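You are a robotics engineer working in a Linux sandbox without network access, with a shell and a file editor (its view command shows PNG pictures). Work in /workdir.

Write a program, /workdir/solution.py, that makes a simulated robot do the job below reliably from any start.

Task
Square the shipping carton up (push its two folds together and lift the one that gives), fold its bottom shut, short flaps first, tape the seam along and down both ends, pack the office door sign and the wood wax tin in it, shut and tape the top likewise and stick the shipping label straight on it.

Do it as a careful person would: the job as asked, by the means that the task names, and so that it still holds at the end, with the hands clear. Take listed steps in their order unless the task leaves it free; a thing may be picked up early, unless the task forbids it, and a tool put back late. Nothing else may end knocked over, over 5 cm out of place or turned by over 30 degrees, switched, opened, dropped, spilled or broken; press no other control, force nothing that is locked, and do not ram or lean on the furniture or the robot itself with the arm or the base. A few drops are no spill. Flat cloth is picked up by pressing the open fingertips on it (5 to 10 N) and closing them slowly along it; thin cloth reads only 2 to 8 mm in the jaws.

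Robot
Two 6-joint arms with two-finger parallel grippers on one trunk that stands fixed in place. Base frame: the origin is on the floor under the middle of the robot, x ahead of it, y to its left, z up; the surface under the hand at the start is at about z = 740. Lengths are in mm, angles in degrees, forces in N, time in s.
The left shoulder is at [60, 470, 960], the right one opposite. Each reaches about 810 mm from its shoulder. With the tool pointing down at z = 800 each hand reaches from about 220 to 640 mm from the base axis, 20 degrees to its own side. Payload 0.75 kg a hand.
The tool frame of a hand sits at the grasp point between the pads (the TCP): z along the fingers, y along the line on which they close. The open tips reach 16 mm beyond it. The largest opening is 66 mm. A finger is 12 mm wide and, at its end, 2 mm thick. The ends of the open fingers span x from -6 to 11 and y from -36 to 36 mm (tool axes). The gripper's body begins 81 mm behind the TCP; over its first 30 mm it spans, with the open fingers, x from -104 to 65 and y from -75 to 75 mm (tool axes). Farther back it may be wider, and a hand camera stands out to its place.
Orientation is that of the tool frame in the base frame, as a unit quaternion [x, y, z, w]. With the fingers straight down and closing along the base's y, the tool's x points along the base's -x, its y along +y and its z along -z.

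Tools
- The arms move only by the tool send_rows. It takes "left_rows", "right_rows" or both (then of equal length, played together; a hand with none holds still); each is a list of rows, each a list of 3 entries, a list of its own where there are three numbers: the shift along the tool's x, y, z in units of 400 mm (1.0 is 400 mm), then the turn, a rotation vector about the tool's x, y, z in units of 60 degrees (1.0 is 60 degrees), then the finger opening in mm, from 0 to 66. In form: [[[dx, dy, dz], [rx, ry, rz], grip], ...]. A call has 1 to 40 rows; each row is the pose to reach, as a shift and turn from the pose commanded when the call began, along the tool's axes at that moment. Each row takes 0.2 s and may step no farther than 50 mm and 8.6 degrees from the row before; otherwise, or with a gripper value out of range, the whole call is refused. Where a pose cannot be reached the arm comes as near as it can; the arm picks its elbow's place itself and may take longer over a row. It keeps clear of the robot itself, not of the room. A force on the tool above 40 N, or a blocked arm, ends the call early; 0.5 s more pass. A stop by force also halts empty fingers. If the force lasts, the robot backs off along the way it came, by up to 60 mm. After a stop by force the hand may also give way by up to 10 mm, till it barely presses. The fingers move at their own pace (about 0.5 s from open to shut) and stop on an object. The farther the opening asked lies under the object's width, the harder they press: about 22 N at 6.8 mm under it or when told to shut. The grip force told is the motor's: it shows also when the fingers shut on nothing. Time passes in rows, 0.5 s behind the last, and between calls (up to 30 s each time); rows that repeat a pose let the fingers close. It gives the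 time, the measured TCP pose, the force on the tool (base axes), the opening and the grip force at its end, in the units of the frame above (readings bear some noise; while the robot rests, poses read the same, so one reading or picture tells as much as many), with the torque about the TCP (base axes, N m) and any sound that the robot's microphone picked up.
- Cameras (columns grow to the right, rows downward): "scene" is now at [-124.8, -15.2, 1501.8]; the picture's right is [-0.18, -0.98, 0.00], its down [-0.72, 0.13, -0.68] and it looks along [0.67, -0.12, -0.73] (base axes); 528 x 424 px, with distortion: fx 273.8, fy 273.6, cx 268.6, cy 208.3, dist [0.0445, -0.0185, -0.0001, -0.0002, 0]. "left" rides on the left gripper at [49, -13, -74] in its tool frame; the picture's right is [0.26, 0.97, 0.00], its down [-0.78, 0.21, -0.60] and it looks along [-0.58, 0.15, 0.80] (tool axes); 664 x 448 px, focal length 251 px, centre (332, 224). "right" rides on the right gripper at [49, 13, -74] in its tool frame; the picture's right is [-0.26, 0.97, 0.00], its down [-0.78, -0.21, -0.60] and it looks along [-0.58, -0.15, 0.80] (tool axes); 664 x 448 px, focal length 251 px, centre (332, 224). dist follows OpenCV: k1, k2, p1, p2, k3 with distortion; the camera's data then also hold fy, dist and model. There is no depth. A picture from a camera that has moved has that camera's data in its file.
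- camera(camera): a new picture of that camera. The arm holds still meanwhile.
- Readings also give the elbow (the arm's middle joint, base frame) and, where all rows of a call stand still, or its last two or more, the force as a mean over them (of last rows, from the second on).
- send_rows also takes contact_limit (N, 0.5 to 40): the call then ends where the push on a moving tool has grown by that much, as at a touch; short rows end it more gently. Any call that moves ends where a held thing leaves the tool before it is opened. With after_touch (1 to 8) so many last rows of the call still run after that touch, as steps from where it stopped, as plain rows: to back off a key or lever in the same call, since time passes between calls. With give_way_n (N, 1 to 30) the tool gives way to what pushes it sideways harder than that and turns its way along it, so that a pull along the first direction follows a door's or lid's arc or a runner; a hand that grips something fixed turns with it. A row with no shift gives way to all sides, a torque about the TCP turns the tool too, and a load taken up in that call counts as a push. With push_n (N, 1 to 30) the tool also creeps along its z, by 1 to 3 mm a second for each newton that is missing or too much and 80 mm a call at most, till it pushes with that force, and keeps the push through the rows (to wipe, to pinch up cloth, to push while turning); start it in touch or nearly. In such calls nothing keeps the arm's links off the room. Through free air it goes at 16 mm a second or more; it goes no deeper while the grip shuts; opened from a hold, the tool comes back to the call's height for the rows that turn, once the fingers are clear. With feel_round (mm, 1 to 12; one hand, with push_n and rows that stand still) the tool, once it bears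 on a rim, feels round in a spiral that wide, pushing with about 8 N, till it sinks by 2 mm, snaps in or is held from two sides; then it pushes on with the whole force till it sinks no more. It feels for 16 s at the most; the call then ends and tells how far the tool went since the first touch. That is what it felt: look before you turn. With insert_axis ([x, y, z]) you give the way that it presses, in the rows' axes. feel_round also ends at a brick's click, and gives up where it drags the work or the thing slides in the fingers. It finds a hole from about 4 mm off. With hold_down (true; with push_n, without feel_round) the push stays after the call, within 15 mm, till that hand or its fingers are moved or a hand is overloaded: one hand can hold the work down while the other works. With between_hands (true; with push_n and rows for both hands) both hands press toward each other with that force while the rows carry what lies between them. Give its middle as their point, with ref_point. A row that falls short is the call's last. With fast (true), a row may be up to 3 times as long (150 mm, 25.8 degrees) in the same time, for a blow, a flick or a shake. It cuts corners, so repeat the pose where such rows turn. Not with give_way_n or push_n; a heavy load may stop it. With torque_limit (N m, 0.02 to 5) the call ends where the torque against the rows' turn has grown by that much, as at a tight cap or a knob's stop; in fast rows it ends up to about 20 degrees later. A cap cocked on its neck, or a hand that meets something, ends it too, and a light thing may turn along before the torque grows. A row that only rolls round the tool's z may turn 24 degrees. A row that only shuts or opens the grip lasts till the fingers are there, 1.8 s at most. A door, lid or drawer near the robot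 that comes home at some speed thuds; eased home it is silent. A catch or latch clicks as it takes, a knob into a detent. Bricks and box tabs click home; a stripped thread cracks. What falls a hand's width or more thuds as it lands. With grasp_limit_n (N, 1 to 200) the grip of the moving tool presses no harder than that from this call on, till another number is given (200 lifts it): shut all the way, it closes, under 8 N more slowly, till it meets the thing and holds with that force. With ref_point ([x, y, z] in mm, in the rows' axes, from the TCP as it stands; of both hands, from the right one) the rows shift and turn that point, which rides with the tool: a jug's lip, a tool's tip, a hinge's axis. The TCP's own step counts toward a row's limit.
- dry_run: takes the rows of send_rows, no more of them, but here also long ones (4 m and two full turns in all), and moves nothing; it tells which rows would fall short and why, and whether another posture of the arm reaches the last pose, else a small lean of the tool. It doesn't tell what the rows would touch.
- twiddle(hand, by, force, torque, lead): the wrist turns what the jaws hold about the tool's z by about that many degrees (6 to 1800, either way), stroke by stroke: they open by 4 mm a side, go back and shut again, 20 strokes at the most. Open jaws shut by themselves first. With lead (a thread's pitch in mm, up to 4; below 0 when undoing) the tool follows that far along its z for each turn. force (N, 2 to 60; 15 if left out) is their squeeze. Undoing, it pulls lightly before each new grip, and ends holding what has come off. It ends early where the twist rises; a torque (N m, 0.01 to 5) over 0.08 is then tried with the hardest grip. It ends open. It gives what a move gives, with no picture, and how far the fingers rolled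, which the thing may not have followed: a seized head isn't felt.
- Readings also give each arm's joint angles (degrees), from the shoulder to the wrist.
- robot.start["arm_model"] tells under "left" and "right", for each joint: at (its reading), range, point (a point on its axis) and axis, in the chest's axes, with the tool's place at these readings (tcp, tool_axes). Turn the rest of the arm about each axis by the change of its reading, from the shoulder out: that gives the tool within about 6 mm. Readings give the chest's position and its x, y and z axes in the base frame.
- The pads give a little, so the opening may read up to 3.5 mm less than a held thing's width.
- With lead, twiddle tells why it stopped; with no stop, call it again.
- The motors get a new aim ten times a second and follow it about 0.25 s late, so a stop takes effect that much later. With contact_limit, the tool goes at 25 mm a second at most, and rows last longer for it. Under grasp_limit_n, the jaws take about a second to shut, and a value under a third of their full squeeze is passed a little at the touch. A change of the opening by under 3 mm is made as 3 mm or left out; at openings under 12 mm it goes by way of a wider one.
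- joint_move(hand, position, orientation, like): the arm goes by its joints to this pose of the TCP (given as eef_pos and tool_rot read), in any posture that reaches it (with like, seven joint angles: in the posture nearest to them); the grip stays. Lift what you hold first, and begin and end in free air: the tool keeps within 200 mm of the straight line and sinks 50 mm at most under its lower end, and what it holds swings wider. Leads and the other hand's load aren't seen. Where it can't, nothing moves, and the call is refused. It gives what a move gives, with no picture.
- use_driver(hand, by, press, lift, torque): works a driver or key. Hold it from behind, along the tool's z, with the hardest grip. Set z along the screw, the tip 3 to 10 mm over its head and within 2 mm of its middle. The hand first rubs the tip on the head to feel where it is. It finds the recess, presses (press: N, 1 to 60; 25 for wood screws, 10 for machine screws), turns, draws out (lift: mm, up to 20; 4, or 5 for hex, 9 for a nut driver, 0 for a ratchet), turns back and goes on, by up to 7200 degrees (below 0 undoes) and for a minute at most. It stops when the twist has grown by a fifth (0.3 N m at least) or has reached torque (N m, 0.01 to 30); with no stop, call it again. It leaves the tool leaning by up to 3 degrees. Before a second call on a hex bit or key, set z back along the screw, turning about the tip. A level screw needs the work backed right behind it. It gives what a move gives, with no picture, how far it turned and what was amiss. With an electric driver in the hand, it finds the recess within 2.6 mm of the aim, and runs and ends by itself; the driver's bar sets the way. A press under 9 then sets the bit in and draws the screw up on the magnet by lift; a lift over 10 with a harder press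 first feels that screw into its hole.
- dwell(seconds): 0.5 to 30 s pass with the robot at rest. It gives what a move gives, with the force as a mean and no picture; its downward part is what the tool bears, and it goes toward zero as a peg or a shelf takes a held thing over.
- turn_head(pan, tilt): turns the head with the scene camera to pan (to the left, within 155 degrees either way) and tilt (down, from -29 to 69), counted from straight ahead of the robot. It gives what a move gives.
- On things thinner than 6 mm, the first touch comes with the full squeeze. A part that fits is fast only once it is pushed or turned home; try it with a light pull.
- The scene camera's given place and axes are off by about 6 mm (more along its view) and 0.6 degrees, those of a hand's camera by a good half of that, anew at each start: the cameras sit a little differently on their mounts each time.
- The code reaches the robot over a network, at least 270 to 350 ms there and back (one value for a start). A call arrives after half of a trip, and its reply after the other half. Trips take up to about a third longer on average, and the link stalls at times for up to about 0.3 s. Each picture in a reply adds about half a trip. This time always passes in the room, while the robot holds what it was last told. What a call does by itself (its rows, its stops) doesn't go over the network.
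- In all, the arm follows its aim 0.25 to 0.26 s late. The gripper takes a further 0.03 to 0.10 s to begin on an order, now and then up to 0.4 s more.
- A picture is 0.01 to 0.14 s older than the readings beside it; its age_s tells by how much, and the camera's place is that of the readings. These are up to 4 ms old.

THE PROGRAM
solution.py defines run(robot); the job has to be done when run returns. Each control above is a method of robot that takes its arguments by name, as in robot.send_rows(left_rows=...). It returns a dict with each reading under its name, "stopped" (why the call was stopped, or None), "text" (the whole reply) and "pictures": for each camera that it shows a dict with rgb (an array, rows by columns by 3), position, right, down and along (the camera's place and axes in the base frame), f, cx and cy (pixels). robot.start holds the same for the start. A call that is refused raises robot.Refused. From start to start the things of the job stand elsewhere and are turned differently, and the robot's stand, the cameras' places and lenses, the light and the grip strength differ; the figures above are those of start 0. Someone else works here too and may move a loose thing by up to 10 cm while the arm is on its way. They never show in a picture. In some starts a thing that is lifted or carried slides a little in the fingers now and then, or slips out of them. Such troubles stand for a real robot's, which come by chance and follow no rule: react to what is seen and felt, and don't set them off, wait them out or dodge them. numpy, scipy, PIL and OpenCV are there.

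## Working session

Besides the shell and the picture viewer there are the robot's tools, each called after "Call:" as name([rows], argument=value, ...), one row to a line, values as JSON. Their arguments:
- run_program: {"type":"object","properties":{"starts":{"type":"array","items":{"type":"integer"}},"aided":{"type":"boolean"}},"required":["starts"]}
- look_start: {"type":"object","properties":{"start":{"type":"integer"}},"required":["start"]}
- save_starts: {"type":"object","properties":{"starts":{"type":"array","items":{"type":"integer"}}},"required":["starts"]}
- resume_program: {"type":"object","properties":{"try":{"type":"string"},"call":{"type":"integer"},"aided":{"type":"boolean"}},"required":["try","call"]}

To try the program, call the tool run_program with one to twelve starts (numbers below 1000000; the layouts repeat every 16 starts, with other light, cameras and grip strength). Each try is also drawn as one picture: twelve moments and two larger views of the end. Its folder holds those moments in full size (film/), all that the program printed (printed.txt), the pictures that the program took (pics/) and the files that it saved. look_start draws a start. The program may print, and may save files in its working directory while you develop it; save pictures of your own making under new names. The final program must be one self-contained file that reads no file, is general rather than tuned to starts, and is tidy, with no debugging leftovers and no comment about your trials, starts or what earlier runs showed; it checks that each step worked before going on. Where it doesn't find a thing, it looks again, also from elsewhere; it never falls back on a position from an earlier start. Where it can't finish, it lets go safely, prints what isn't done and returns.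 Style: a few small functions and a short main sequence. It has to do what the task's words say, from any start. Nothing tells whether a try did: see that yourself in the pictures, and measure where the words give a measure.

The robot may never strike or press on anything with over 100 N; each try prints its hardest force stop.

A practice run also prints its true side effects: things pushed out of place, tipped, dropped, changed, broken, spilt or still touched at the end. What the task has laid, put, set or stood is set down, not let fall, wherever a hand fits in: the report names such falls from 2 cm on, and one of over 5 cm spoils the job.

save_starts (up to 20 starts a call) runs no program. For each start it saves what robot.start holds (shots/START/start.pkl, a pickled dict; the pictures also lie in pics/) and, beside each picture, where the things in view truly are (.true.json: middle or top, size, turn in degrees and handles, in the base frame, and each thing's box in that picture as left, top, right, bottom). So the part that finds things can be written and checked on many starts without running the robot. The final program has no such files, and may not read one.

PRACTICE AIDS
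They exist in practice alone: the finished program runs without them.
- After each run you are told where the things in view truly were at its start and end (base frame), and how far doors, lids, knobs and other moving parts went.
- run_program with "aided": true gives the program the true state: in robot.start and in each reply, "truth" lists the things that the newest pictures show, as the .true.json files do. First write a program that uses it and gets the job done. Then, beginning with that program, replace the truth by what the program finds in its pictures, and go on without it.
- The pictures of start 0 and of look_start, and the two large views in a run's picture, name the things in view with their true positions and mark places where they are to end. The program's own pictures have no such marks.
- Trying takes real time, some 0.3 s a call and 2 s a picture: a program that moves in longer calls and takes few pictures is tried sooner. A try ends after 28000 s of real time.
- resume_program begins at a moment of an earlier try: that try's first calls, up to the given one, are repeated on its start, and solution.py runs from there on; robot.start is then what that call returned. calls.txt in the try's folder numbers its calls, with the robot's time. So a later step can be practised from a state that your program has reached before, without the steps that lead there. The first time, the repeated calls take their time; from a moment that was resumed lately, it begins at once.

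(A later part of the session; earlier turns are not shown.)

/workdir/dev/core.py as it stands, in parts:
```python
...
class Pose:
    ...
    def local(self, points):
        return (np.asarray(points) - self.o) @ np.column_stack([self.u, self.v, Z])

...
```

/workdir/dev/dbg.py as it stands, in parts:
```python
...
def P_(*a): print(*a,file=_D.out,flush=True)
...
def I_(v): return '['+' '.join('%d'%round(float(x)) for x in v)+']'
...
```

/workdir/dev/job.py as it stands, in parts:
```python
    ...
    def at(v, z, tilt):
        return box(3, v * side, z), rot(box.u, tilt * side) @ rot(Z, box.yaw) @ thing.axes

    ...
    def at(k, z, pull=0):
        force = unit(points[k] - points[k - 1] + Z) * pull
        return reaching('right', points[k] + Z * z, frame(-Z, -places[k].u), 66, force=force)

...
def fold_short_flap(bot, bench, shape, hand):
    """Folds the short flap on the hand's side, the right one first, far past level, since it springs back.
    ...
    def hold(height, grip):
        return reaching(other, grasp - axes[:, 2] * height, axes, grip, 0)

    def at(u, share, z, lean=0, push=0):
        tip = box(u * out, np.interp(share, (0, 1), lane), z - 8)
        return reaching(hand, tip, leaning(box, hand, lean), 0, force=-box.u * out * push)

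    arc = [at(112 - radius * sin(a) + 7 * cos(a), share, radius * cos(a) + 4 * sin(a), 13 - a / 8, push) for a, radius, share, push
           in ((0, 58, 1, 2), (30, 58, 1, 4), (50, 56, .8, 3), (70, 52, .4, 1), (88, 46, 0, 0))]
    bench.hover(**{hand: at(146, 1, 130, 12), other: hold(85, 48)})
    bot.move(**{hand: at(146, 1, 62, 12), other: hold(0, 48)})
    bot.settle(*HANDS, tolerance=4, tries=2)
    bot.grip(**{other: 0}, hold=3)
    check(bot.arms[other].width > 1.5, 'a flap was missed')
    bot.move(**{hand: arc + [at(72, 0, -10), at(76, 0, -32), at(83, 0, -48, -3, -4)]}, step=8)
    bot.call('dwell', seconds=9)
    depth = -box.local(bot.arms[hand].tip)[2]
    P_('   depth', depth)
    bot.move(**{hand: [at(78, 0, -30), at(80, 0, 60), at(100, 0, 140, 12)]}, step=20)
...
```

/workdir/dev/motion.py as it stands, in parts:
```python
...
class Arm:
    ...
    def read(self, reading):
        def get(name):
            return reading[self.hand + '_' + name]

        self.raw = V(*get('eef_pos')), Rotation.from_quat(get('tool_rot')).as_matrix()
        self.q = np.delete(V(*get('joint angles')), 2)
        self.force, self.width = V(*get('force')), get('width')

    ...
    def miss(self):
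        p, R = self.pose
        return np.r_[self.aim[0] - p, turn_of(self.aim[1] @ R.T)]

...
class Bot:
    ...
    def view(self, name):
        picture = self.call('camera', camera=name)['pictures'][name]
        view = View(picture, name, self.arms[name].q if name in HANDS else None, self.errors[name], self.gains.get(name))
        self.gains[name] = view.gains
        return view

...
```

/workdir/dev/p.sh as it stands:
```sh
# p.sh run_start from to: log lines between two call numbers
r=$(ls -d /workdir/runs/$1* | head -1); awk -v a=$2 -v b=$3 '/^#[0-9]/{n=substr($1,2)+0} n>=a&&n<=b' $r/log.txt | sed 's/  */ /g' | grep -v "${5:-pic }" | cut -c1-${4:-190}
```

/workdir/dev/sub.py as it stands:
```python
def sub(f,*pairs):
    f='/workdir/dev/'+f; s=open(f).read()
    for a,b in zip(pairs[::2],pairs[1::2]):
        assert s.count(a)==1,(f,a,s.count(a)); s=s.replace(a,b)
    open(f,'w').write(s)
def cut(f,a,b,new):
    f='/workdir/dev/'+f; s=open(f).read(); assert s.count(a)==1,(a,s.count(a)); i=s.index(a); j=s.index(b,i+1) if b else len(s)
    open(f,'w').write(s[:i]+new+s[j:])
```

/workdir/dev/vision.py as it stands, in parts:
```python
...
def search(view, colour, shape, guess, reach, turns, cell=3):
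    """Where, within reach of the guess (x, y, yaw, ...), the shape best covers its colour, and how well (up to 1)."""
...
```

```bash
cd /workdir; diff <(grep -A34 "^def fold_short_flap" runs/080_start0/solution.py) <(grep -A34 "^def fold_short_flap" runs/081_start6/solution.py); sed -n 136,189p dev/core.py; cat dev/mk.py; cat dev/dbg.py | head -90
```

```text
9c9
<         other, grasp, axes, aside = 'left', box(-111, 0, 44), frame(-Z, box.u), 0
---
>         other, grasp, axes, lane = 'left', box(-111, 0, 44), frame(-Z, box.u), (-3, 0)
12c12
<         other, grasp, axes, aside = 'right', box(70, -85, 44), rot(box.u, 10) @ leaning(box, 'right', 20), -45
---
>         other, grasp, axes, lane = 'right', box(70, -85, 44), rot(box.u, 10) @ leaning(box, 'right', 20), (-5, -45)
19c19,20
<         return reaching(hand, box(u * out, aside * share, z - 8), leaning(box, hand, lean), 0, force=-box.u * out * push)
---
>         tip = box(u * out, np.interp(share, (0, 1), lane), z - 8)
>         return reaching(hand, tip, leaning(box, hand, lean), 0, force=-box.u * out * push)
35d35
<     check(depth > 38, 'the short flap does not go down')
    R = R @ rot(X, s * q[3]) @ rot(Y, q[4]) @ rot(X, s * q[5])
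    return elbow, wrist, wrist + 200 * R[:, 0], R @ FLANGE


def forward(hand, q):
    return links(hand, q)[2:]


def inverse(hand, p, R, bend):
    """Joint angles for a tool pose, with the wrist bent down (bend 1) or up (-1); beyond reach, for the nearest."""
    s, w = MIRROR[hand], p - 200 * R[:, 2] - SHOULDER[hand]
    d, upper, kink = np.clip(norm(w), 50, REACH), np.hypot(60, 300), np.arctan2(60, 300)
    q0 = heading(w)
    q1 = np.degrees(np.arctan2(norm(w[:2]), w[2]) - np.arccos((upper ** 2 + d * d - 9e4) / (2 * upper * d)) - kink)
    q2 = 180 - np.degrees(np.arccos((upper ** 2 + 9e4 - d * d) / (600 * upper)) - kink)
    M = (rot(Z, q0) @ rot(Y, q1 + q2 - 90)).T @ R @ FLANGE.T
    a, b, c = np.degrees([np.arctan2(bend * M[1, 0], -bend * M[2, 0]), np.arccos(np.clip(M[0, 0], -1, 1)),
                          np.arctan2(bend * M[0, 1], bend * M[0, 2])])
    return V(s * q0, q1, q2, s * a, bend * b, s * c)


def spare_reach(hand, p, R):
    return REACH - norm(p - 200 * R[:, 2] - SHOULDER[hand])


def ease(hand, poses):
    """How far (degrees, or twice as many mm) a path stays from the arm's limits and from a straight wrist."""
    least, last = 99.0, None
    for p, R, *_ in poses:
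        q = inverse(hand, p, R, 1)
        if last is not None and np.abs(q - last).max() > 170:
            return -50
        least, last = min(least, spare_reach(hand, p, R) / 2, (q - LOW).min(), (HIGH - q).min(), q[4] - 8), q
    return least


def loaded(hand, p, R, *loads):
    """The pose to command so that the soft arm stands at (p, R) while it exerts these (force, point) loads."""
    q, torque = inverse(hand, p, R, 1), np.zeros(6)
    p, R = forward(hand, q)
    for k, nudge in enumerate(np.eye(6) * .1):
        p2, R2 = forward(hand, q + nudge)
        torque[k] = sum(force @ (p2 + R2 @ R.T @ (point - p) - point) for force, point in loads) / np.radians(100)
    return forward(hand, q + torque / STIFFNESS)


def reaching(hand, point, R, grip=None, ahead=TIP, force=None):
    """The waypoint with the fingertips at the point, exerting that force. Far out, the hand leans to its shoulder."""
    for _ in range(30):
        if spare_reach(hand, point - ahead * R[:, 2], R) > 14:
            break
        R = rot(np.cross(R[:, 2], point - SHOULDER[hand]), 1) @ R
    p = point - ahead * R[:, 2]
    return (p, R, grip) if force is None else (*loaded(hand, p, R, (force, point)), grip)
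import sys,glob,pickle,base64,os
# mk.py LAST [run call] | mk.py final | mk.py x.py run call   (x.py defines exp(bot,bench); call is a picture or step mark)
a=sys.argv[1:]
open('/workdir/solution.py','w').write('def run(robot): raise SystemExit("build failed")')
parts=[p for p in open('/workdir/dev/parts.txt').read().split()]
src=''.join(open('/workdir/dev/'+p).read() for p in parts+['dbg.py']*(a[0]!='final'))
if a[0].endswith('.py'): src+='\n'+open('/workdir/dev/'+a[0]).read()
elif a[0]!='final': src+='\nLAST=%s\n'%a[0]
if len(a)>1:
    run=sorted(glob.glob('/workdir/runs/'+a[1]+'*'))[-1]; n=int(a[2])
    st=pickle.load(open(run+'/states.pkl','rb')).get(n)
    if st is None:
        ps=pickle.load(open(run+'/pics.pkl','rb')); _,name,c,arms,truth,x=[p for p in ps if p[0]==n][0]
        gains={p[1]:p[5]['gains'] for p in ps if p[5]['gains'] is not None}
        st=pickle.dumps((arms,x['errors'],gains,x['bench'],n,x['step']))
    src+='\nRESUME=%r\n'%base64.b64encode(st).decode()
    print(run)
open('/workdir/solution.py','w').write(src); compile(src,'s','exec')


# ---------------------------------------------------------------- DEV ONLY
import pickle as _pk, base64 as _b64, traceback as _tb, json as _js
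np.set_printoptions(precision=1, suppress=True, linewidth=190)
class _D: n=0; log={}; out=open('log.txt','w'); pics=[]; truth=None; t=0; known={}; step=0
def P_(*a): print(*a,file=_D.out,flush=True)
def T(name):
    for x in _D.truth or []:
        if x['name']==name: return x
def I_(v): return '['+' '.join('%d'%round(float(x)) for x in v)+']'
def tstate():
    o=[]
    for x in _D.truth or []:
        n=x['name']
        if n.startswith('shipping carton'):
            n=''.join(w[0] for w in n.split()[2:]) if 'back' not in n else 'B'+''.join(w[0] for w in n.split()[3:])
            if 'now' in x:
                if abs(x['now'])>1 and n not in('Bw','rw') and not(n.endswith('bf') and _D.step>10 and x['now']>86): o.append('%s=%.0f'%(n,x['now']))
            elif n=='': o.append('C%s y%.0f t%s'%(I_(x['centre']),x['yaw'],x.get('tilt')))
    return ' '.join(sorted(o))
_call=Bot.call
def call(self,name,**a):
    r=_call(self,name,**a); _D.n+=1; _D.t=r.get('clock',_D.t)
    if r.get('truth'):
        _D.truth=r['truth']
        for x in r['truth']:
            if x['name'] in ('office door sign','wood wax tin','red tape gun','label feeder','leaflet','shipping label'):
                old=_D.known.get(x['name'])
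                if old is not None and norm(V(*x['centre'])-old)>8 and not any(a.grip<1 for a in self.arms.values()) and (x['name'] in('label feeder','leaflet') or x['centre'][2]<775): P_('   MOVED',x['name'],I_(old),I_(x['centre']),x.get('tilt'))
                _D.known[x['name']]=V(*x['centre'])
    if name=='camera':
        _D.pics.append((_D.n,a['camera'],{k:v for k,v in r['pictures'][a['camera']].items() if k!='rgb'},_pk.loads(_pk.dumps({h:x.__dict__ for h,x in self.arms.items()})),_D.truth,dict(errors=self.errors,gains=self.gains.get(a['camera']),bench=_bs(_D.bench),step=_D.step)))
        cv2.imwrite('p%03d_%s.png'%(_D.n,a['camera']),r['pictures'][a['camera']]['rgb'][:,:,::-1])
        if _D.step: P_('#%d pic %s'%(_D.n,a['camera']))
    ex=[l for l in r['text'].split('\n') if not l.startswith(('left_','right_','chest','head','clock','left joints','right joints','taken','stops so','stopped'))]
    if ex: P_('   !',' | '.join(ex)[:200])
    return r
Bot.call=call
_play=Bot.play
def play(self,dense,options):
    st=_play(self,dense,options)
    s='#%d %.0fs %s'%(_D.n,_D.t,next((f.name for f in _tb.extract_stack()[::-1] if f.name not in('play','rise','push_on','move','fly','hover','rest','grip','settle','go','take','let_go','press_down')),''))
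    for h in dense:
        a=self.arms[h]; m=-a.miss()
        s+=' %s%s e%s F%s w%.0f'%(h[0].upper(),I_(a.pose[0]),I_(m[:3]),I_(a.force),a.width)
    if _D.step: P_(s,('STOP '+st[11:70]) if st else '',tstate())
    return st
Bot.play=play
_tp=Bench.taped
def taped(self):
    line=[self.box(u) for u in range(-105,106,15)]+[self.box(-114,0,z) for z in range(-10,-61,-10)]
    w=self.view.at(self.view.warm,np.array([[p+self.box.v*v for v in range(-52,53,2)] for p in line])); e=w-(w[:,:1]+w[:,-1:])/2; m=e>.13
    r=_tp(self); P_('   TAPED',r,I_(100*np.minimum(e[:,22],e[:,30])),'mid',I_([(np.arange(-52,53,2)[k].mean() if k.any() else 99) for k in m[[0,3,7,11,14,16]]])); return r
Bench.taped=taped
_hd=Bench.holds
def holds(self,thing):
    g=self.glance; vs=[]; self.glance=lambda *a:(vs.append(g(*a)),vs[0])[1]
    r=_hd(self,thing); del self.glance; floor=np.array([self.box(u,v,-78) for u in range(-90,91,4) for v in range(-56,57,4)])
    P_('   HOLDS',thing.name,r,['%.3f'%vs[0].at(vs[0].colours[c][1],floor).mean() for c in('wood','lid')]); return r
Bench.holds=holds
def _pv(p): return None if p is None else (*p.values,p.o[2])
def _vp(v): return None if v is None else Pose(*v)
def _bs(b): return dict(edge=b.edge,site=_pv(b.site),box=_pv(b.box),shape=b.shape and b.shape.__name__,state=b.state,grip=b.grip,things=[(_pv(t.place),_pv(t.home),t.held) for t in b.things])
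def _restore(b,s):
    b.edge,b.site,b.box,b.shape,b.state,b.grip=s['edge'],_vp(s['site']),_vp(s['box']),s['shape'] and globals()[s['shape']],s['state'],s['grip']
    if b.edge: far=max(b.edge-265,0); b.taping_site=Pose(340 + far, -130 - .6 * far, -41 - .11 * far)
    for t,(p,h,held) in zip(b.things,s['things']): t.place,t.home,t.held=_vp(p),_vp(h),held
def _mark(bot,bench):
    _D.log[_D.n]=_pk.dumps(({h:a.__dict__ for h,a in bot.arms.items()},bot.errors,bot.gains,_bs(bench),_D.n,_D.step))
    _pk.dump(_D.log,open('states.pkl','wb')); _pk.dump(_D.pics,open('pics.pkl','wb'))
def tbox():
    c=T('shipping carton inside')
    if c and c['top'][2]>800: return V(*c['top'][:2]),c['yaw']
    c=T('shipping carton inside'); a,b=T('shipping carton'),T('shipping carton back wall')
    if a and b and a.get('tilt',0)>60: return (V(*a['centre'])+V(*b['centre']))[:2]/2,a['yaw']
    if a and a.get('tilt',0)<30 and c: return (V(*c['top'])+bearing(c['yaw']+90)*45)[:2],c['yaw']
_sc=Bench.sight_carton
def sight_carton(self,view,states,guess,reach,turns):
    m,shape,x=r=_sc(self,view,states,guess,reach,turns); t=tbox()
    P_('   CARTON %s %.2f'%(shape.__name__,m),I_(x),'err '+I_([*(x[:2]-t[0]),wrap(x[2]-t[1],180)]) if t else '',tstate())
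    return r
Bench.sight_carton=sight_carton
_TN={'door sign':'office door sign','wax tin':'wood wax tin','tape gun':'red tape gun','label':'shipping label'}
_sight=Thing.sight
def sight(self,view,guess,reach,turns,shape=None):
    p=_sight(self,view,guess,reach,turns,shape); t=T(_TN[self.name]); m=search(view,self.colour,shape or self.shape,guess,reach,turns if len(self.turns)>1 else [0])[0]
    P_('   SIGHT',self.name,view.name,'%.2f'%m,p and I_(p.values),'err '+str(V(*(p.o[:2]-t['centre'][:2]),wrap(p.yaw-t['yaw']-90*(self.name=='label'),180)*(self.name!='wax tin'))) if p and t else t and t['centre'])
    return p
Thing.sight=sight
```

```bash
cd /workdir; sed -n 90,140p dev/dbg.py; cat > dev/x1.py <<'E'
def exp(bot,bench):
    _m=Bot.play
    def play(self,dense,options):
        if _tb.extract_stack()[-4].name=='fold_short_flap' and list(dense)==['right'] and len(dense['right'])>20:
            d=dense['right']
            for k in range(0,len(d),2):
                st=_m(self,{'right':d[k:k+2]},options)
                P_('      tip',I_(bench.box.local(bot.right.tip)),'L',I_(bench.box.local(bot.left.tip)),I_(bot.left.force),I_(bot.left.miss()))
                if k in(8,14): bot.view('scene')
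                if st: return st
            return st
        return _m(self,dense,options)
    Bot.play=play
    fold_short_flap(bot,bench,inverted,'right')
E
python3 dev/mk.py x1.py 081_start6 155
```

```text
Thing.sight=sight
_sg=sight_grip
def sight_grip(bot,bench):
    try: _sg(bot,bench)
    finally:
        g=T('red tape gun'); e=''
        if g:
            (p,R),(A,pt)=bot.right.pose,gun_grip(bench.grip); e=R.T@(p-R@A.T@pt-V(*g['centre']))
        P_('   GRIP',bench.grip,e)
_go=Taper.go
def troller(self):
    g,c=T('red tape gun'),T('shipping carton inside')
    if not(g and c and g.get('handles')): return ''
    b=self.bench.box; tb=Pose(*c['top'][:2],b.yaw+wrap(c['yaw']-b.yaw,180),b.o[2]); R=self.bot.right.pose[1]@gun_grip(self.bench.grip)[0].T
    d=unit(V(*g['centre'])-V(*g['handles'][0])); n=unit(R[:,2]-d*(d@R[:,2])); x=rot(n,-10.2)@d; y=np.cross(n,x)
    return 'true %s slope %.0f box %s'%(I_(tb.local(V(*g['centre'])+x*141.5-y*50.5)),np.degrees(np.arctan2(-x[2],x@tb.u)),I_([*b.local(tb.o)[:2],tb.yaw-b.yaw]))
def go(self,*a,**k):
    h=len(self.bot.heard); r=_go(self,*a,**k); P_('   roller',I_(a),I_(r),troller(self),'F'+I_(self.bot.right.force@np.column_stack([self.bench.box.u,self.bench.box.v,Z])),'w%.0f'%self.bot.right.width,self.bot.heard[h:]); return r
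Taper.go=go
CAMP={'left':V(49,-13,-74),'right':V(49,13,-74)}
def camaxes(h):
    s=1 if h=='left' else -1
    a=unit(V(-.58,.15*s,.8)); r=unit(V(.26*s,.97,0)); r=unit(r-a*(r@a)); return np.column_stack([r,np.cross(a,r),a])
def dview(h,eye,target,up):
    a=unit(target-eye); r=unit(np.cross(a,up)); R=np.column_stack([r,np.cross(a,r),a])@camaxes(h).T
    return eye-R@CAMP[h],R
def look(b,h,eye,target):
    opts=[]
    for a in range(0,360,30):
        d=unit(target-eye); up=rot(d,a)@unit(np.cross(d,Y+X*.1)); p=dview(h,eye,target,up); opts.append((min(ease(h,[p]),20)+min(p[0][2]-TIP-780,0)+min((p[0]+p[1]@V(-104,0,-95))[2]-800,0)-norm(turn_of(p[1].T@b.arms[h].aim[1]))/30,p))
    e,p=max(opts,key=lambda o:o[0])
    if e>-3: b.fly(**{h:p}); b.view(h); b.move(**{h:(b.arms[h].aim[0]+Z*80,)})
def run(robot):
    global TRIES; TRIES=globals().get('DEVTRIES',2)
    st=robot.start; extra=0
    if 'left_eef_pos' not in st:
        st=robot.dwell(seconds=.5); extra=1; r0=robot
        class W:
            start=st
            def __getattr__(s,k): return getattr(r0,k)
        robot=W()
    bot=Bot(robot); bench=_D.bench=Bench(bot); _D.truth=st.get('truth')
    if globals().get('RESUME'):
        arms,bot.errors,bot.gains,s,_D.n,_D.step=_pk.loads(_b64.b64decode(RESUME)); _D.n+=extra; _restore(bench,s)
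        for h in HANDS: bot.arms[h].__dict__.update(arms[h])
    steps=plan(bench); out=[]
    try:
        if 'exp' in globals(): exp(bot,bench); globals().setdefault('LAST',0)
        while _D.step<min(len(steps),globals().get('LAST',99)):
            name,step,*args=steps[_D.step]; _mark(bot,bench); P_('=== %d %s #%d %.0fs'%(_D.step,name,_D.n,_D.t))
            def logged(*a):
/workdir/runs/081_start6
```

Call:
resume_program(try="081_start6", call=155, aided=true)

```text
start 6: the program ran to its end; ended at 432 s after 31 calls; force stops 0; side effects: none; picture: runs/082_start6/film.png
truly, at the start (base frame, mm): office door sign middle [460.0, -29.0, 752.0], turned -26.0 degrees; shipping carton inside top [504.0, -234.0, 818.0], turned -108.0 degrees; wood wax tin middle [385.0, 156.0, 753.0], turned 91.0 degrees; shipping label middle [550.0, 151.0, 815.0], turned -115.0 degrees; shipping carton back bottom flap middle [415.0, -363.0, 751.0], turned to 0.0 degrees (shut 90.0, open 0.0); shipping carton back wall middle [500.0, -391.0, 751.0], turned to 178.0 degrees (shut 90.0, open 0.0); shipping carton front bottom flap middle [462.0, -221.0, 742.0], turned to 0.0 degrees (shut 90.0, open 0.0); label feeder middle [574.0, 140.0, 777.0], turned -115.0 degrees; shipping carton left bottom flap middle [476.0, -189.0, 748.0], turned to 0.0 degrees (shut 90.0, open 0.0); shipping carton left wall middle [557.0, -215.0, 748.0], turned to 2.0 degrees (shut 90.0, open 0.0); shipping carton back top flap middle [585.0, -418.0, 751.0], turned to 0.0 degrees (shut 90.0, open 0.0); shipping carton front top flap middle [631.0, -276.0, 742.0], turned to 0.0 degrees (shut 90.0, open 0.0); shipping carton left top flap middle [638.0, -241.0, 748.0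], turned to 0.0 degrees (shut 90.0, open 0.0); red tape gun middle [534.0, -641.0, 769.0], turned 24.0 degrees
truly, at the end (base frame, mm): shipping carton middle [469.0, -7.0, 866.0], turned 164.0 degrees; office door sign middle [569.0, 301.0, 752.0], turned 0.0 degrees; shipping carton inside top [448.0, -81.0, 911.0], turned 164.0 degrees; wood wax tin middle [402.0, 301.0, 753.0], turned 136.0 degrees; shipping label middle [550.0, 151.0, 815.0], turned -115.0 degrees; shipping carton right bottom flap middle [319.0, -39.0, 951.0], turned to -0.2 degrees (shut 90.0, open 0.0); shipping carton left bottom flap middle [532.0, -102.0, 951.0], turned to 1.3 degrees (shut 90.0, open 0.0); shipping carton back bottom flap middle [381.0, -139.0, 955.0], turned to -6.7 degrees (shut 90.0, open 0.0); shipping carton front bottom flap middle [470.0, -2.0, 955.0], turned to -7.7 degrees (shut 90.0, open 0.0); shipping carton right wall middle [319.0, -39.0, 866.0], turned to 71.5 degrees (shut 90.0, open 0.0); shipping carton left wall middle [533.0, -103.0, 866.0], turned to 71.5 degrees (shut 90.0, open 0.0); shipping carton back wall middle [383.0, -134.0, 866.0], turned to 108.5 degrees (shut 90.0, open 0.0); shipping carton right top flap middle [319.0, -39.0, 782.0], turned to -0.0 degrees (shut 90.0, open 0.0); shipping carton left top flap middle [533.0, -103.0, 782.0], turned to 0.0 degrees (shut 90.0, open 0.0); shipping carton back top flap middle [383.0, -135.0, 778.0], turned to -0.2 degrees (shut 90.0, open 0.0); shipping carton front top flap middle [469.0, -8.0, 778.0], turned to 1.4 degrees (shut 90.0, open 0.0)
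truly, parts that move: shipping carton back bottom flap turns from 90 (shut) to 0 (open) degrees: 0 at the start, -21 to 0 on the way, -6.7 at the end; shipping carton back wall turns from 90 (shut) to 0 (open) degrees: 178 at the start, 45 to 178 on the way, 108.5 at the end; shipping carton front bottom flap turns from 90 (shut) to 0 (open) degrees: 0 at the start, -20.9 to 0.2 on the way, -7.7 at the end; shipping carton left bottom flap turns from 90 (shut) to 0 (open) degrees: 0 at the start, -1 to 12.8 on the way, 1.3 at the end; shipping carton left wall turns from 90 (shut) to 0 (open) degrees: 2 at the start, 2 to 135 on the way, 71.5 at the end; shipping carton back top flap turns from 90 (shut) to 0 (open) degrees: 0 at the start, -1.5 to 2 on the way, -0.2 at the end; shipping carton front top flap turns from 90 (shut) to 0 (open) degrees: 0 at the start, -0.7 to 2.1 on the way, 1.4 at the end; shipping carton left top flap turns from 90 (shut) to 0 (open) degrees: 0 at the start, 0 to 0 on the way, 0 at the end
t recent call last):
  File "solution.py", line 1830, in run
    if 'exp' in globals(): exp(bot,bench); globals().setdefault('LAST',0)
                           ~~~^^^^^^^^^^^
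  File "solution.py", line 1855, in exp
    fold_short_flap(bot,bench,inverted,'right')
    ~~~~~~~~~~~~~~~^^^^^^^^^^^^^^^^^^^^^^^^^^^^
  File "solution.py", line 1322, in fold_short_flap
    check(depth > 38, 'the short flap does not go down')
    ~~~~~^^^^^^^^^^^^^^^^^^^^^^^^^^^^^^^^^^^^^^^^^^^^^^^
  File "solution.py", line 18, in check
    raise Trouble(complaint)
<run_path>.Trouble: the short flap does not go down

step 6 432s
```

```bash
cd /workdir; sh dev/p.sh 082_start6 165 200 170 | sed 's/fold_short_flap//'
```

```text
#165 395s  L[310 -24 963] e[-1 -1 -2] F[-4 7 0] w2 Bbf=-8 Btf=1 C[447 -28 866] y144 t90 fbf=-8 lw=91
#166 396s  R[513 -166 988] e[2 1 -1] F[0 1 1] w0 Bbf=-8 Btf=1 C[447 -28 866] y144 t90 fbf=-8 lw=90
 tip [134 3 51] L [-111 -1 26] [-3 6 1] [1 1 2 -1 0 0]
#167 398s  R[502 -159 987] e[2 -1 -1] F[-1 -1 0] w0 Bbf=-8 Btf=1 C[447 -28 866] y144 t90 fbf=-8 lw=90
 tip [121 2 50] L [-111 -1 26] [-4 6 0] [1 1 2 -1 0 0]
#168 399s  R[497 -156 980] e[8 -6 -6] F[5 1 1] w0 Bbf=-8 Btf=1 C[446 -28 866] y144 t90 fbf=-8 lbf=6 lw=90
 tip [114 2 43] L [-112 -2 26] [-4 6 0] [2 1 2 -1 -1 0]
#169 400s  R[489 -150 971] e[11 -11 -12] F[10 2 2] w0 Bbf=-8 C[454 -8 866] y157 t90 fbf=-8 lbf=8 lw=77
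 tip [105 0 34] L [-114 -5 26] [-3 6 1] [5 2 2 -1 -1 0]
#170 402s  R[479 -141 971] e[13 -11 -10] F[9 2 1] w0 Bbf=-7 C[457 7 867] y167 t90 fbf=-8 lbf=3 lw=64 rbf=1
 tip [91 2 34] L [-117 -9 26] [-5 6 0] [10 4 2 -1 -1 1]
#172 403s  R[477 -142 971] e[19 -16 -1] F[11 0 7] w0 Bbf=-8 C[456 6 867] y167 t90 fbf=-8 lbf=2 lw=64 rbf=2
 tip [92 0 35] L [-117 -11 26] [-5 6 0] [11 5 2 -1 -1 2]
#173 405s  R[475 -144 964] e[22 -19 2] F[10 -1 7] w0 Bbf=-7 C[455 5 867] y167 t90 fbf=-8 lbf=2 lw=63 rbf=2
 tip [91 -2 27] L [-119 -14 25] [-6 5 0] [15 6 3 -1 -1 2]
#174 406s  R[471 -141 954] e[19 -15 4] F[11 2 9] w0 Bbf=-7 C[453 8 867] y170 t90 fbf=-8 lbf=2 lw=60 rbf=2
 tip [87 -2 17] L [-120 -16 25] [-5 5 2] [17 7 3 -1 -1 2]
#176 408s  R[472 -142 955] e[20 -14 15] F[9 0 15] w0 Bbf=-8 C[453 8 867] y170 t90 fbf=-8 lbf=2 lw=60 rbf=2
 tip [89 -1 18] L [-120 -16 26] [-5 6 2] [16 8 2 -1 -1 2]
#177 409s  R[477 -146 949] e[22 -15 20] F[8 -1 15] w0 Bbf=-7 C[453 8 866] y170 t90 fbf=-8 lbf=2 lw=60 rbf=2
 tip [96 -2 12] L [-120 -16 26] [-5 5 2] [16 8 2 -1 -1 2]
#178 410s  R[470 -141 928] e[13 -8 9] F[6 -1 5] w0 Bbf=-6 C[454 11 866] y171 t90 fbf=-8 lbf=12 lw=59 rbf=2
 tip [87 -2 -9] L [-120 -16 26] [-5 3 1] [16 8 2 -1 -1 2]
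#179 412s  R[471 -141 916] e[11 -7 12] F[6 -3 9] w0 Bbf=-7 C[454 12 866] y172 t90 fbf=-8 lbf=13 lw=59 rbf=2
 tip [88 -2 -21] L [-120 -16 26] [-5 4 0] [16 8 2 -1 -1 2]
#180 413s  R[475 -144 903] e[11 -5 10] F[5 0 7] w0 Bbf=-8 C[454 12 866] y172 t90 fbf=-8 lbf=12 lw=59 rbf=2
 tip [93 -1 -34] L [-120 -16 26] [-5 3 0] [17 8 2 -1 -1 2]
#181 414s  R[480 -147 902] e[8 -1 17] F[3 0 13] w0 Bbf=-10 C[454 12 867] y172 t90 fbf=-8 lbf=7 lw=59 rbf=1
 tip [99 -1 -35] L [-120 -16 26] [-4 3 3] [16 8 2 -1 -1 2]
#182 415s  R[481 -146 903] e[6 4 21] F[1 1 18] w0 Bbf=-10 Btf=-1 C[454 13 867] y172 t90 fbf=-8 lbf=6 lw=58 rbf=1
 tip [100 1 -34] L [-120 -16 26] [-5 3 1] [16 8 2 -1 -1 2]
 depth 34.406378379798525
#184 428s  R[483 -149 1055] e[2 4 -14] F[-1 -1 -2] w0 Bbf=-7 C[465 -1 878] y165 t88 fbf=-8 ftf=2 lbf=2 lw=68 rbf=6
#185 430s  L[308 -27 959] e[-3 -4 -6] F[2 -5 2] w40 Bbf=-7 C[469 -7 866] y164 t90 fbf=-8 ftf=1 lbf=1 lw=72
#186 432s  L[309 -30 1049] e[-2 -7 -16] F[3 -6 1] w40 Bbf=-7 C[469 -7 866] y164 t90 fbf=-8 ftf=1 lbf=1 lw=72
Traceback (most recent call last):
 File "solution.py", line 1830, in run
 if 'exp' in globals(): exp(bot,bench); globals().setdefault('LAST',0)
 ~~~^^^^^^^^^^^
 File "solution.py", line 1855, in exp
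 (bot,bench,inverted,'right')
 ~~~~~~~~~~~~~~~^^^^^^^^^^^^^^^^^^^^^^^^^^^^
 File "solution.py", line 1322, in 
 check(depth > 38, 'the short flap does not go down')
 ~~~~~^^^^^^^^^^^^^^^^^^^^^^^^^^^^^^^^^^^^^^^^^^^^^^^
 File "solution.py", line 18, in check
 raise Trouble(complaint)
<run_path>.Trouble: the short flap does not go down

=== end 6 #186 432s
```

```bash
cd /workdir/dev; python3 - <<'E'
from sub import sub,cut
sub('job.py',"in ((0, 58, 1, 2), (30, 58, 1, 4), (50, 56, .8, 3), (70, 52, .4, 1), (88, 46, 0, 0))]",
"in ((0, 70, 1, 3), (18, 70, 1, 7), (35, 68, 1, 7), (52, 63, .8, 5), (70, 55, .4, 2), (88, 46, 0, 0))]",
"at(146, 1, 62, 12)","at(146, 1, 72, 12)")
E
cd ..; python3 dev/mk.py x1.py 081_start6 155
```

```text
/workdir/runs/081_start6
```

Call:
resume_program(try="081_start6", call=155, aided=true)

```text
start 6: the program ran to its end; ended at 417 s after 28 calls; force stops 1, the hardest at 40 N; side effects: order box back bottom is still touched; order box right bottom is still touched; order box left bottom is still touched; picture: runs/083_start6/film.png
truly, at the start (base frame, mm): office door sign middle [460.0, -29.0, 752.0], turned -26.0 degrees; shipping carton inside top [504.0, -234.0, 818.0], turned -108.0 degrees; wood wax tin middle [385.0, 156.0, 753.0], turned 91.0 degrees; shipping label middle [550.0, 151.0, 815.0], turned -115.0 degrees; shipping carton back bottom flap middle [415.0, -363.0, 751.0], turned to 0.0 degrees (shut 90.0, open 0.0); shipping carton back wall middle [500.0, -391.0, 751.0], turned to 178.0 degrees (shut 90.0, open 0.0); shipping carton front bottom flap middle [462.0, -221.0, 742.0], turned to 0.0 degrees (shut 90.0, open 0.0); label feeder middle [574.0, 140.0, 777.0], turned -115.0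 degrees; shipping carton left bottom flap middle [476.0, -189.0, 748.0], turned to 0.0 degrees (shut 90.0, open 0.0); shipping carton left wall middle [557.0, -215.0, 748.0], turned to 2.0 degrees (shut 90.0, open 0.0); shipping carton back top flap middle [585.0, -418.0, 751.0], turned to 0.0 degrees (shut 90.0, open 0.0); shipping carton front top flap middle [631.0, -276.0, 742.0], turned to 0.0 degrees (shut 90.0, open 0.0); shipping carton left top flap middle [638.0, -241.0, 748.0], turned to 0.0 degrees (shut 90.0, open 0.0); red tape gun middle [534.0, -641.0, 769.0], turned 24.0 degrees
truly, at the end (base frame, mm): shipping carton middle [466.0, 27.0, 868.0], turned 174.0 degrees; office door sign middle [569.0, 301.0, 752.0], turned 0.0 degrees; shipping carton inside top [459.0, -50.0, 911.0], turned 174.0 degrees; wood wax tin middle [402.0, 301.0, 753.0], turned 136.0 degrees; shipping label middle [550.0, 151.0, 815.0], turned -115.0 degrees; shipping carton right bottom flap middle [312.0, -25.0, 954.0], turned to -1.5 degrees (shut 90.0, open 0.0); shipping carton back bottom flap middle [378.0, -122.0, 949.0], turned to -33.6 degrees (shut 90.0, open 0.0); shipping carton left bottom flap middle [534.0, -49.0, 951.0], turned to 1.1 degrees (shut 90.0, open 0.0); shipping carton right wall middle [311.0, -25.0, 869.0], turned to 60.1 degrees (shut 90.0, open 0.0); shipping carton back wall middle [379.0, -99.0, 867.0], turned to 119.9 degrees (shut 90.0, open 0.0); shipping carton left wall middle [533.0, -48.0, 866.0], turned to 60.1 degrees (shut 90.0, open 0.0); shipping carton front bottom flap middle [468.0, 30.0, 957.0], turned to -7.7 degrees (shut 90.0, open 0.0); shipping carton right top flap middle [310.0, -23.0, 784.0], turned to -0.0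 degrees (shut 90.0, open 0.0); shipping carton back top flap middle [377.0, -105.0, 779.0], turned to -10.3 degrees (shut 90.0, open 0.0); shipping carton left top flap middle [533.0, -48.0, 781.0], turned to -1.5 degrees (shut 90.0, open 0.0); shipping carton front top flap middle [465.0, 27.0, 779.0], turned to 0.9 degrees (shut 90.0, open 0.0)
truly, parts that move: shipping carton back bottom flap turns from 90 (shut) to 0 (open) degrees: 0 at the start, -33.7 to 0 on the way, -33.6 at the end; shipping carton back wall turns from 90 (shut) to 0 (open) degrees: 178 at the start, 86.6 to 178 on the way, 119.9 at the end; shipping carton front bottom flap turns from 90 (shut) to 0 (open) degrees: 0 at the start, -7.8 to 0 on the way, -7.7 at the end; shipping carton left bottom flap turns from 90 (shut) to 0 (open) degrees: 0 at the start, -1 to 14.9 on the way, 1.1 at the end; shipping carton left wall turns from 90 (shut) to 0 (open) degrees: 2 at the start, 2 to 93.4 on the way, 60.1 at the end; shipping carton back top flap turns from 90 (shut) to 0 (open) degrees: 0 at the start, -11.2 to 1.4 on the way, -10.3 at the end; shipping carton front top flap turns from 90 (shut) to 0 (open) degrees: 0 at the start, -0.5 to 9.6 on the way, 0.9 at the end; shipping carton left top flap turns from 90 (shut) to 0 (open) degrees: 0 at the start, -2.4 to 0 on the way, -1.5 at the end
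^^^
  File "solution.py", line 1315, in fold_short_flap
    bot.move(**{hand: arc + [at(72, 0, -10), at(76, 0, -32), at(83, 0, -48, -3, -4)]}, step=8)
    ~~~~~~~~^^^^^^^^^^^^^^^^^^^^^^^^^^^^^^^^^^^^^^^^^^^^^^^^^^^^^^^^^^^^^^^^^^^^^^^^^^^^^^^^^^
  File "solution.py", line 363, in move
    check(not stopped, stopped)
    ~~~~~^^^^^^^^^^^^^^^^^^^^^^
  File "solution.py", line 18, in check
    raise Trouble(complaint)
<run_path>.Trouble: stopped in row 2 (right hand): the force on the tool passed its limit at 40 N (the readings are from after the stop); the commanded pose is now the measured one

step 6 416s
```

```bash
cd /workdir; sh dev/p.sh 083_start6 166 200 150 | sed 's/fold_short_flap//; s/Bbf=-8 //; s/fbf=-8 //; s/ L \[.*//' | paste - - | head -24
```

```text
#166 396s  L[309 -25 962] e[-1 -1 -3] F[2 -2 0] w2 Btf=1 C[447 -28 866] y144 t90 lw=90	#167 397s  R[509 -165 994] e[0 1 -6] F[-4 -3 -1] w0 Btf=1 C[447 -28 866] y144 t90 lw=90
 tip [130 2 57]	#168 398s  R[501 -158 994] e[3 -2 -5] F[-2 -2 -1] w0 Btf=1 C[447 -28 867] y145 t90 lbf=1 lw=90
 tip [119 3 58]	#169 400s  R[494 -153 993] e[8 -7 -5] F[2 -2 0] w0 Btf=1 C[447 -28 866] y145 t90 lbf=8 lw=90
 tip [111 2 57]	#170 401s  R[487 -147 994] e[12 -11 -4] F[3 -2 1] w0 Btf=1 C[447 -27 867] y145 t90 lbf=15 lw=88
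 tip [101 3 57]	#171 402s  R[472 -132 993] e[8 -6 -4] F[2 -2 0] w0 Btf=1 C[461 11 867] y168 t90 lbf=12 lw=65
 tip [81 6 56]	#173 404s  R[470 -130 989] e[16 -11 -1] F[9 1 7] w0 Bbf=-9 C[461 13 866] y169 t90 lbf=7 lw=63
 tip [78 6 53]	#174 405s  R[454 -119 981] e[7 -4 -1] F[6 2 7] w0 Bbf=-12 C[461 15 866] y171 t90 lbf=10 lw=62
 tip [59 6 44]	#175 407s  R[450 -117 977] e[7 -3 6] F[4 1 9] w0 Bbf=-15 C[461 16 866] y171 t90 ftf=1 lbf=9 lw=62
 tip [55 5 40]	#177 409s  R[449 -118 969] e[4 1 12] F[2 1 12] w0 Bbf=-18 Btf=-2 C[462 17 867] y171 t90 ftf=2 lbf=6 lw=62
 tip [55 4 32]	#178 410s  R[449 -119 963] e[1 5 17] F[0 0 15] w0 Bbf=-23 Btf=-3 C[462 18 867] y172 t90 ftf=2 lbf=3 lw=61
 tip [57 3 26]	#179 411s  R[452 -123 951] e[-1 6 16] F[-2 0 15] w0 Bbf=-31 Btf=-4 C[463 20 867] y172 t90 ftf=2 lw=61
 tip [62 2 14]	#180 412s  R[454 -121 949] e[-2 11 25] F[-4 0 19] w0 Bbf=-31 Btf=-5 C[464 21 867] y173 t90 ftf=4 lw=61
 tip [62 5 12]	#181 414s  R[455 -118 945] e[-3 16 34] F[-4 1 25] w0 Bbf=-32 Btf=-8 C[464 23 867] y174 t90 ftf=6 lw=60
 tip [62 9 8]	#182 415s  R[458 -113 941] e[-2 22 44] F[-6 2 32] w0 Bbf=-33 Btf=-11 C[465 26 867] y175 t91 ftf=10 ltf=-2 lw=60 rbf=-1
 tip [62 15 4]	#183 416s  R[458 -113 941] e[0 3 8] F[-1 -1 4] w0 STOP row 2 (right hand): the force on the tool passed its limit Bbf=-34 Btf=-11 C[466
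 tip [62 15 4]	Traceback (most recent call last):
 File "solution.py", line 1830, in run	 if 'exp' in globals(): exp(bot,bench); globals().setdefault('LAST',0)
 ~~~^^^^^^^^^^^	 File "solution.py", line 1855, in exp
 (bot,bench,inverted,'right')	 ~~~~~~~~~~~~~~~^^^^^^^^^^^^^^^^^^^^^^^^^^^^
 File "solution.py", line 1315, in 	 bot.move(**{hand: arc + [at(72, 0, -10), at(76, 0, -32), at(83, 0, -48, -3, -4)]}, step=8)
 ~~~~~~~~^^^^^^^^^^^^^^^^^^^^^^^^^^^^^^^^^^^^^^^^^^^^^^^^^^^^^^^^^^^^^^^^^^^^^^^^^^^^^^^^^^	 File "solution.py", line 363, in move
 check(not stopped, stopped)	 ~~~~~^^^^^^^^^^^^^^^^^^^^^^
 File "solution.py", line 18, in check	 raise Trouble(complaint)
<run_path>.Trouble: stopped in row 2 (right hand): the force on the tool passed its limit at 40 N (the readings are from after the stop); the commande	
```

```bash
cd /workdir; cat > dev/a.py <<'E'
import glob,re,numpy as np
for r in sorted(glob.glob('/workdir/runs/079*')+glob.glob('/workdir/runs/08[01]*')):
    try: L=[re.sub(' +',' ',l) for l in open(r+'/log.txt').read().splitlines() if ' pic ' not in l]
    except: continue
    step=None
    for i,l in enumerate(L):
        if l.startswith('==='): step=l.split()[1]
        if l.startswith(' CARTON'): c=re.search(r'\[(.*?)\] err \[(.*?)\]',l)
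        if l.startswith(' depth') and step in('15','7'):
            a,b=L[i-2],L[i-1]
            f=lambda l:re.search(r'C\[.*?\] y\S+',l).group(0)+' '+' '.join(re.findall(r'[Bf]%sf=-?\d+'%('t' if step=='15' else 'b'),l))
            g=lambda l,h:re.search(h+r'\[.*?\] e\[.*?\] F\[.*?\]',l).group(0) if h+'[' in l else ''
            print(r[-11:].strip('s/'),step,c.group(1).split()[:3],c.group(2),'|',f(a),'|',f(b),g(b,'L'),'d%.0f'%float(l.split()[1]))
E
python3 dev/a.py | tr -d "',"
```

```text
Traceback (most recent call last):
  File "/workdir/dev/a.py", line 13, in <module>
    print(r[-11:].strip('s/'),step,c.group(1).split()[:3],c.group(2),'|',f(a),'|',f(b),g(b,'L'),'d%.0f'%float(l.split()[1]))
                                                                         ~^^^
  File "/workdir/dev/a.py", line 11, in <lambda>
    f=lambda l:re.search(r'C\[.*?\] y\S+',l).group(0)+' '+' '.join(re.findall(r'[Bf]%sf=-?\d+'%('t' if step=='15' else 'b'),l))
               ^^^^^^^^^^^^^^^^^^^^^^^^^^^^^^^^^^^
AttributeError: 'NoneType' object has no attribute 'group'
```

```bash
cd /workdir; sed -i "s/a,b=L\[i-2\],L\[i-1\]/a,b=[x for x in L[i-5:i] if x[0]=='#'][-2:]/" dev/a.py; python3 dev/a.py | tr -d "',"
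```

```text
Traceback (most recent call last):
  File "/workdir/dev/a.py", line 13, in <module>
    print(r[-11:].strip('s/'),step,c.group(1).split()[:3],c.group(2),'|',f(a),'|',f(b),g(b,'L'),'d%.0f'%float(l.split()[1]))
                                                                         ~^^^
  File "/workdir/dev/a.py", line 11, in <lambda>
    f=lambda l:re.search(r'C\[.*?\] y\S+',l).group(0)+' '+' '.join(re.findall(r'[Bf]%sf=-?\d+'%('t' if step=='15' else 'b'),l))
               ^^^^^^^^^^^^^^^^^^^^^^^^^^^^^^^^^^^
AttributeError: 'NoneType' object has no attribute 'group'
```

```bash
cd /workdir; sed -i "s/f=lambda l:re.search(r'C\\\\\[.\*?\\\\\] y\\\\S+',l).group(0)+/f=lambda l:''.join(re.findall(r'C\\\\[.*?\\\\] y\\\\S+',l))+/" dev/a.py; grep -n "f=lambda" dev/a.py; python3 dev/a.py | tr -d "',"
```

```text
11:            f=lambda l:''.join(re.findall(r'C\[.*?\] y\S+',l))+' '+' '.join(re.findall(r'[Bf]%sf=-?\d+'%('t' if step=='15' else 'b'),l))
079_start0 7 [336 -91 -37] -8 -4 0 |  Bbf=-8 fbf=-7 |  Bbf=-9 fbf=-7 L[265 -43 895] e[3 -1 16] F[2 -2 4] d45
079_start10 7 [358 -87 -37] 0 6 0 |  Bbf=-8 fbf=-7 |  Bbf=-9 fbf=-7 L[285 -40 894] e[1 0 15] F[2 -2 3] d46
079_start13 7 [411 -100 -35] 0 1 0 | C[454 -41 868] y145 Bbf=-8 fbf=-6 | C[440 -28 867] y146 Bbf=-9 fbf=-6 L[338 -52 883] e[4 2 4] F[-2 4 2] d55
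079_start15 7 [336 -85 -37] -8 6 0 | C[388 -31 868] y143 Bbf=-7 fbf=-6 | C[373 -21 867] y144 Bbf=-9 fbf=-6 L[262 -36 896] e[1 1 16] F[2 -2 4] d45
079_start8 7 [357 -83 -33] 0 0 1 | C[393 -19 869] y146 Bbf=-8 fbf=-6 | C[380 -11 867] y147 Bbf=-9 fbf=-6 L[282 -39 895] e[4 1 15] F[2 0 2] d45
080_start0 7 [337 -93 -36] -6 -6 -1 |  Bbf=-8 fbf=-8 |  Bbf=-9 fbf=-8 L[265 -43 894] e[4 3 15] F[3 -3 3] d46Traceback (most recent call last):
  File "/workdir/dev/a.py", line 13, in <module>
    print(r[-11:].strip('s/'),step,c.group(1).split()[:3],c.group(2),'|',f(a),'|',f(b),g(b,'L'),'d%.0f'%float(l.split()[1]))
                                   ^^^^^^^
AttributeError: 'NoneType' object has no attribute 'group'
```

```bash
cd /workdir; sed -i "s/c=re.search(r'\\\\\[(.\*?)\\\\\] err \\\\\[(.\*?)\\\\\]',l)/c=re.search(r'\\\\[(.*?)\\\\] (?:err \\\\[(.*?)\\\\])?',l)/" dev/a.py; python3 dev/a.py | tr -d "'," | grep " 15 \|Err"
```

```text
080_start0 15 [332 -72 -34] None | C[293 -132 792] y145 Btf=-7 ftf=-8 | C[290 -130 792] y147 Btf=-7 ftf=-9 L[257 -28 811] e[3 -1 6] F[0 2 2] d53
080_start0 15 [339 -81 -29] None | C[305 -144 792] y150 Btf=-6 ftf=-8 | C[302 -144 792] y151 Btf=-6 ftf=-8 L[262 -38 805] e[5 4 0] F[0 3 2] d59
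080_start15 15 [341 -91 -39] None | C[296 -157 793] y141 Btf=-6 ftf=-8 | C[292 -154 793] y142 Btf=-6 ftf=-9 L[272 -40 814] e[4 -1 9] F[1 0 3] d51
080_start8 15 [349 -80 -38] None | C[295 -137 792] y141 Btf=-6 ftf=-9 | C[296 -137 792] y141 Btf=-6 ftf=-9 L[276 -46 840] e[-1 -16 36] F[-1 5 22] d23
080_start8 15 [345 -78 -38] None | C[291 -137 792] y141 Btf=-6 ftf=-8 | C[286 -137 793] y142 Btf=-6 ftf=-9 L[276 -28 811] e[3 -1 7] F[2 -3 2] d55
081_start1 15 [338 -92 -37] None | C[292 -154 792] y142 Btf=-7 ftf=-10 | C[292 -153 792] y142 Btf=-7 ftf=-9 L[265 -58 840] e[4 -10 35] F[2 -4 18] d24
081_start1 15 [337 -90 -38] None | C[290 -151 792] y142 Btf=-7 ftf=-9 | C[288 -150 792] y142 Btf=-7 ftf=-9 L[265 -47 814] e[6 -2 9] F[3 -2 3] d52
081_start7 15 [334 -93 -36] None | C[282 -154 792] y143 Btf=-7 ftf=-9 | C[283 -154 792] y143 Btf=-7 ftf=-9 L[262 -62 839] e[6 -13 35] F[0 2 18] d24
081_start7 15 [332 -91 -37] None | C[279 -154 792] y143 Btf=-7 ftf=-9 | C[274 -152 793] y144 Btf=-7 ftf=-9 L[257 -46 811] e[3 0 6] F[0 2 3] d54
```

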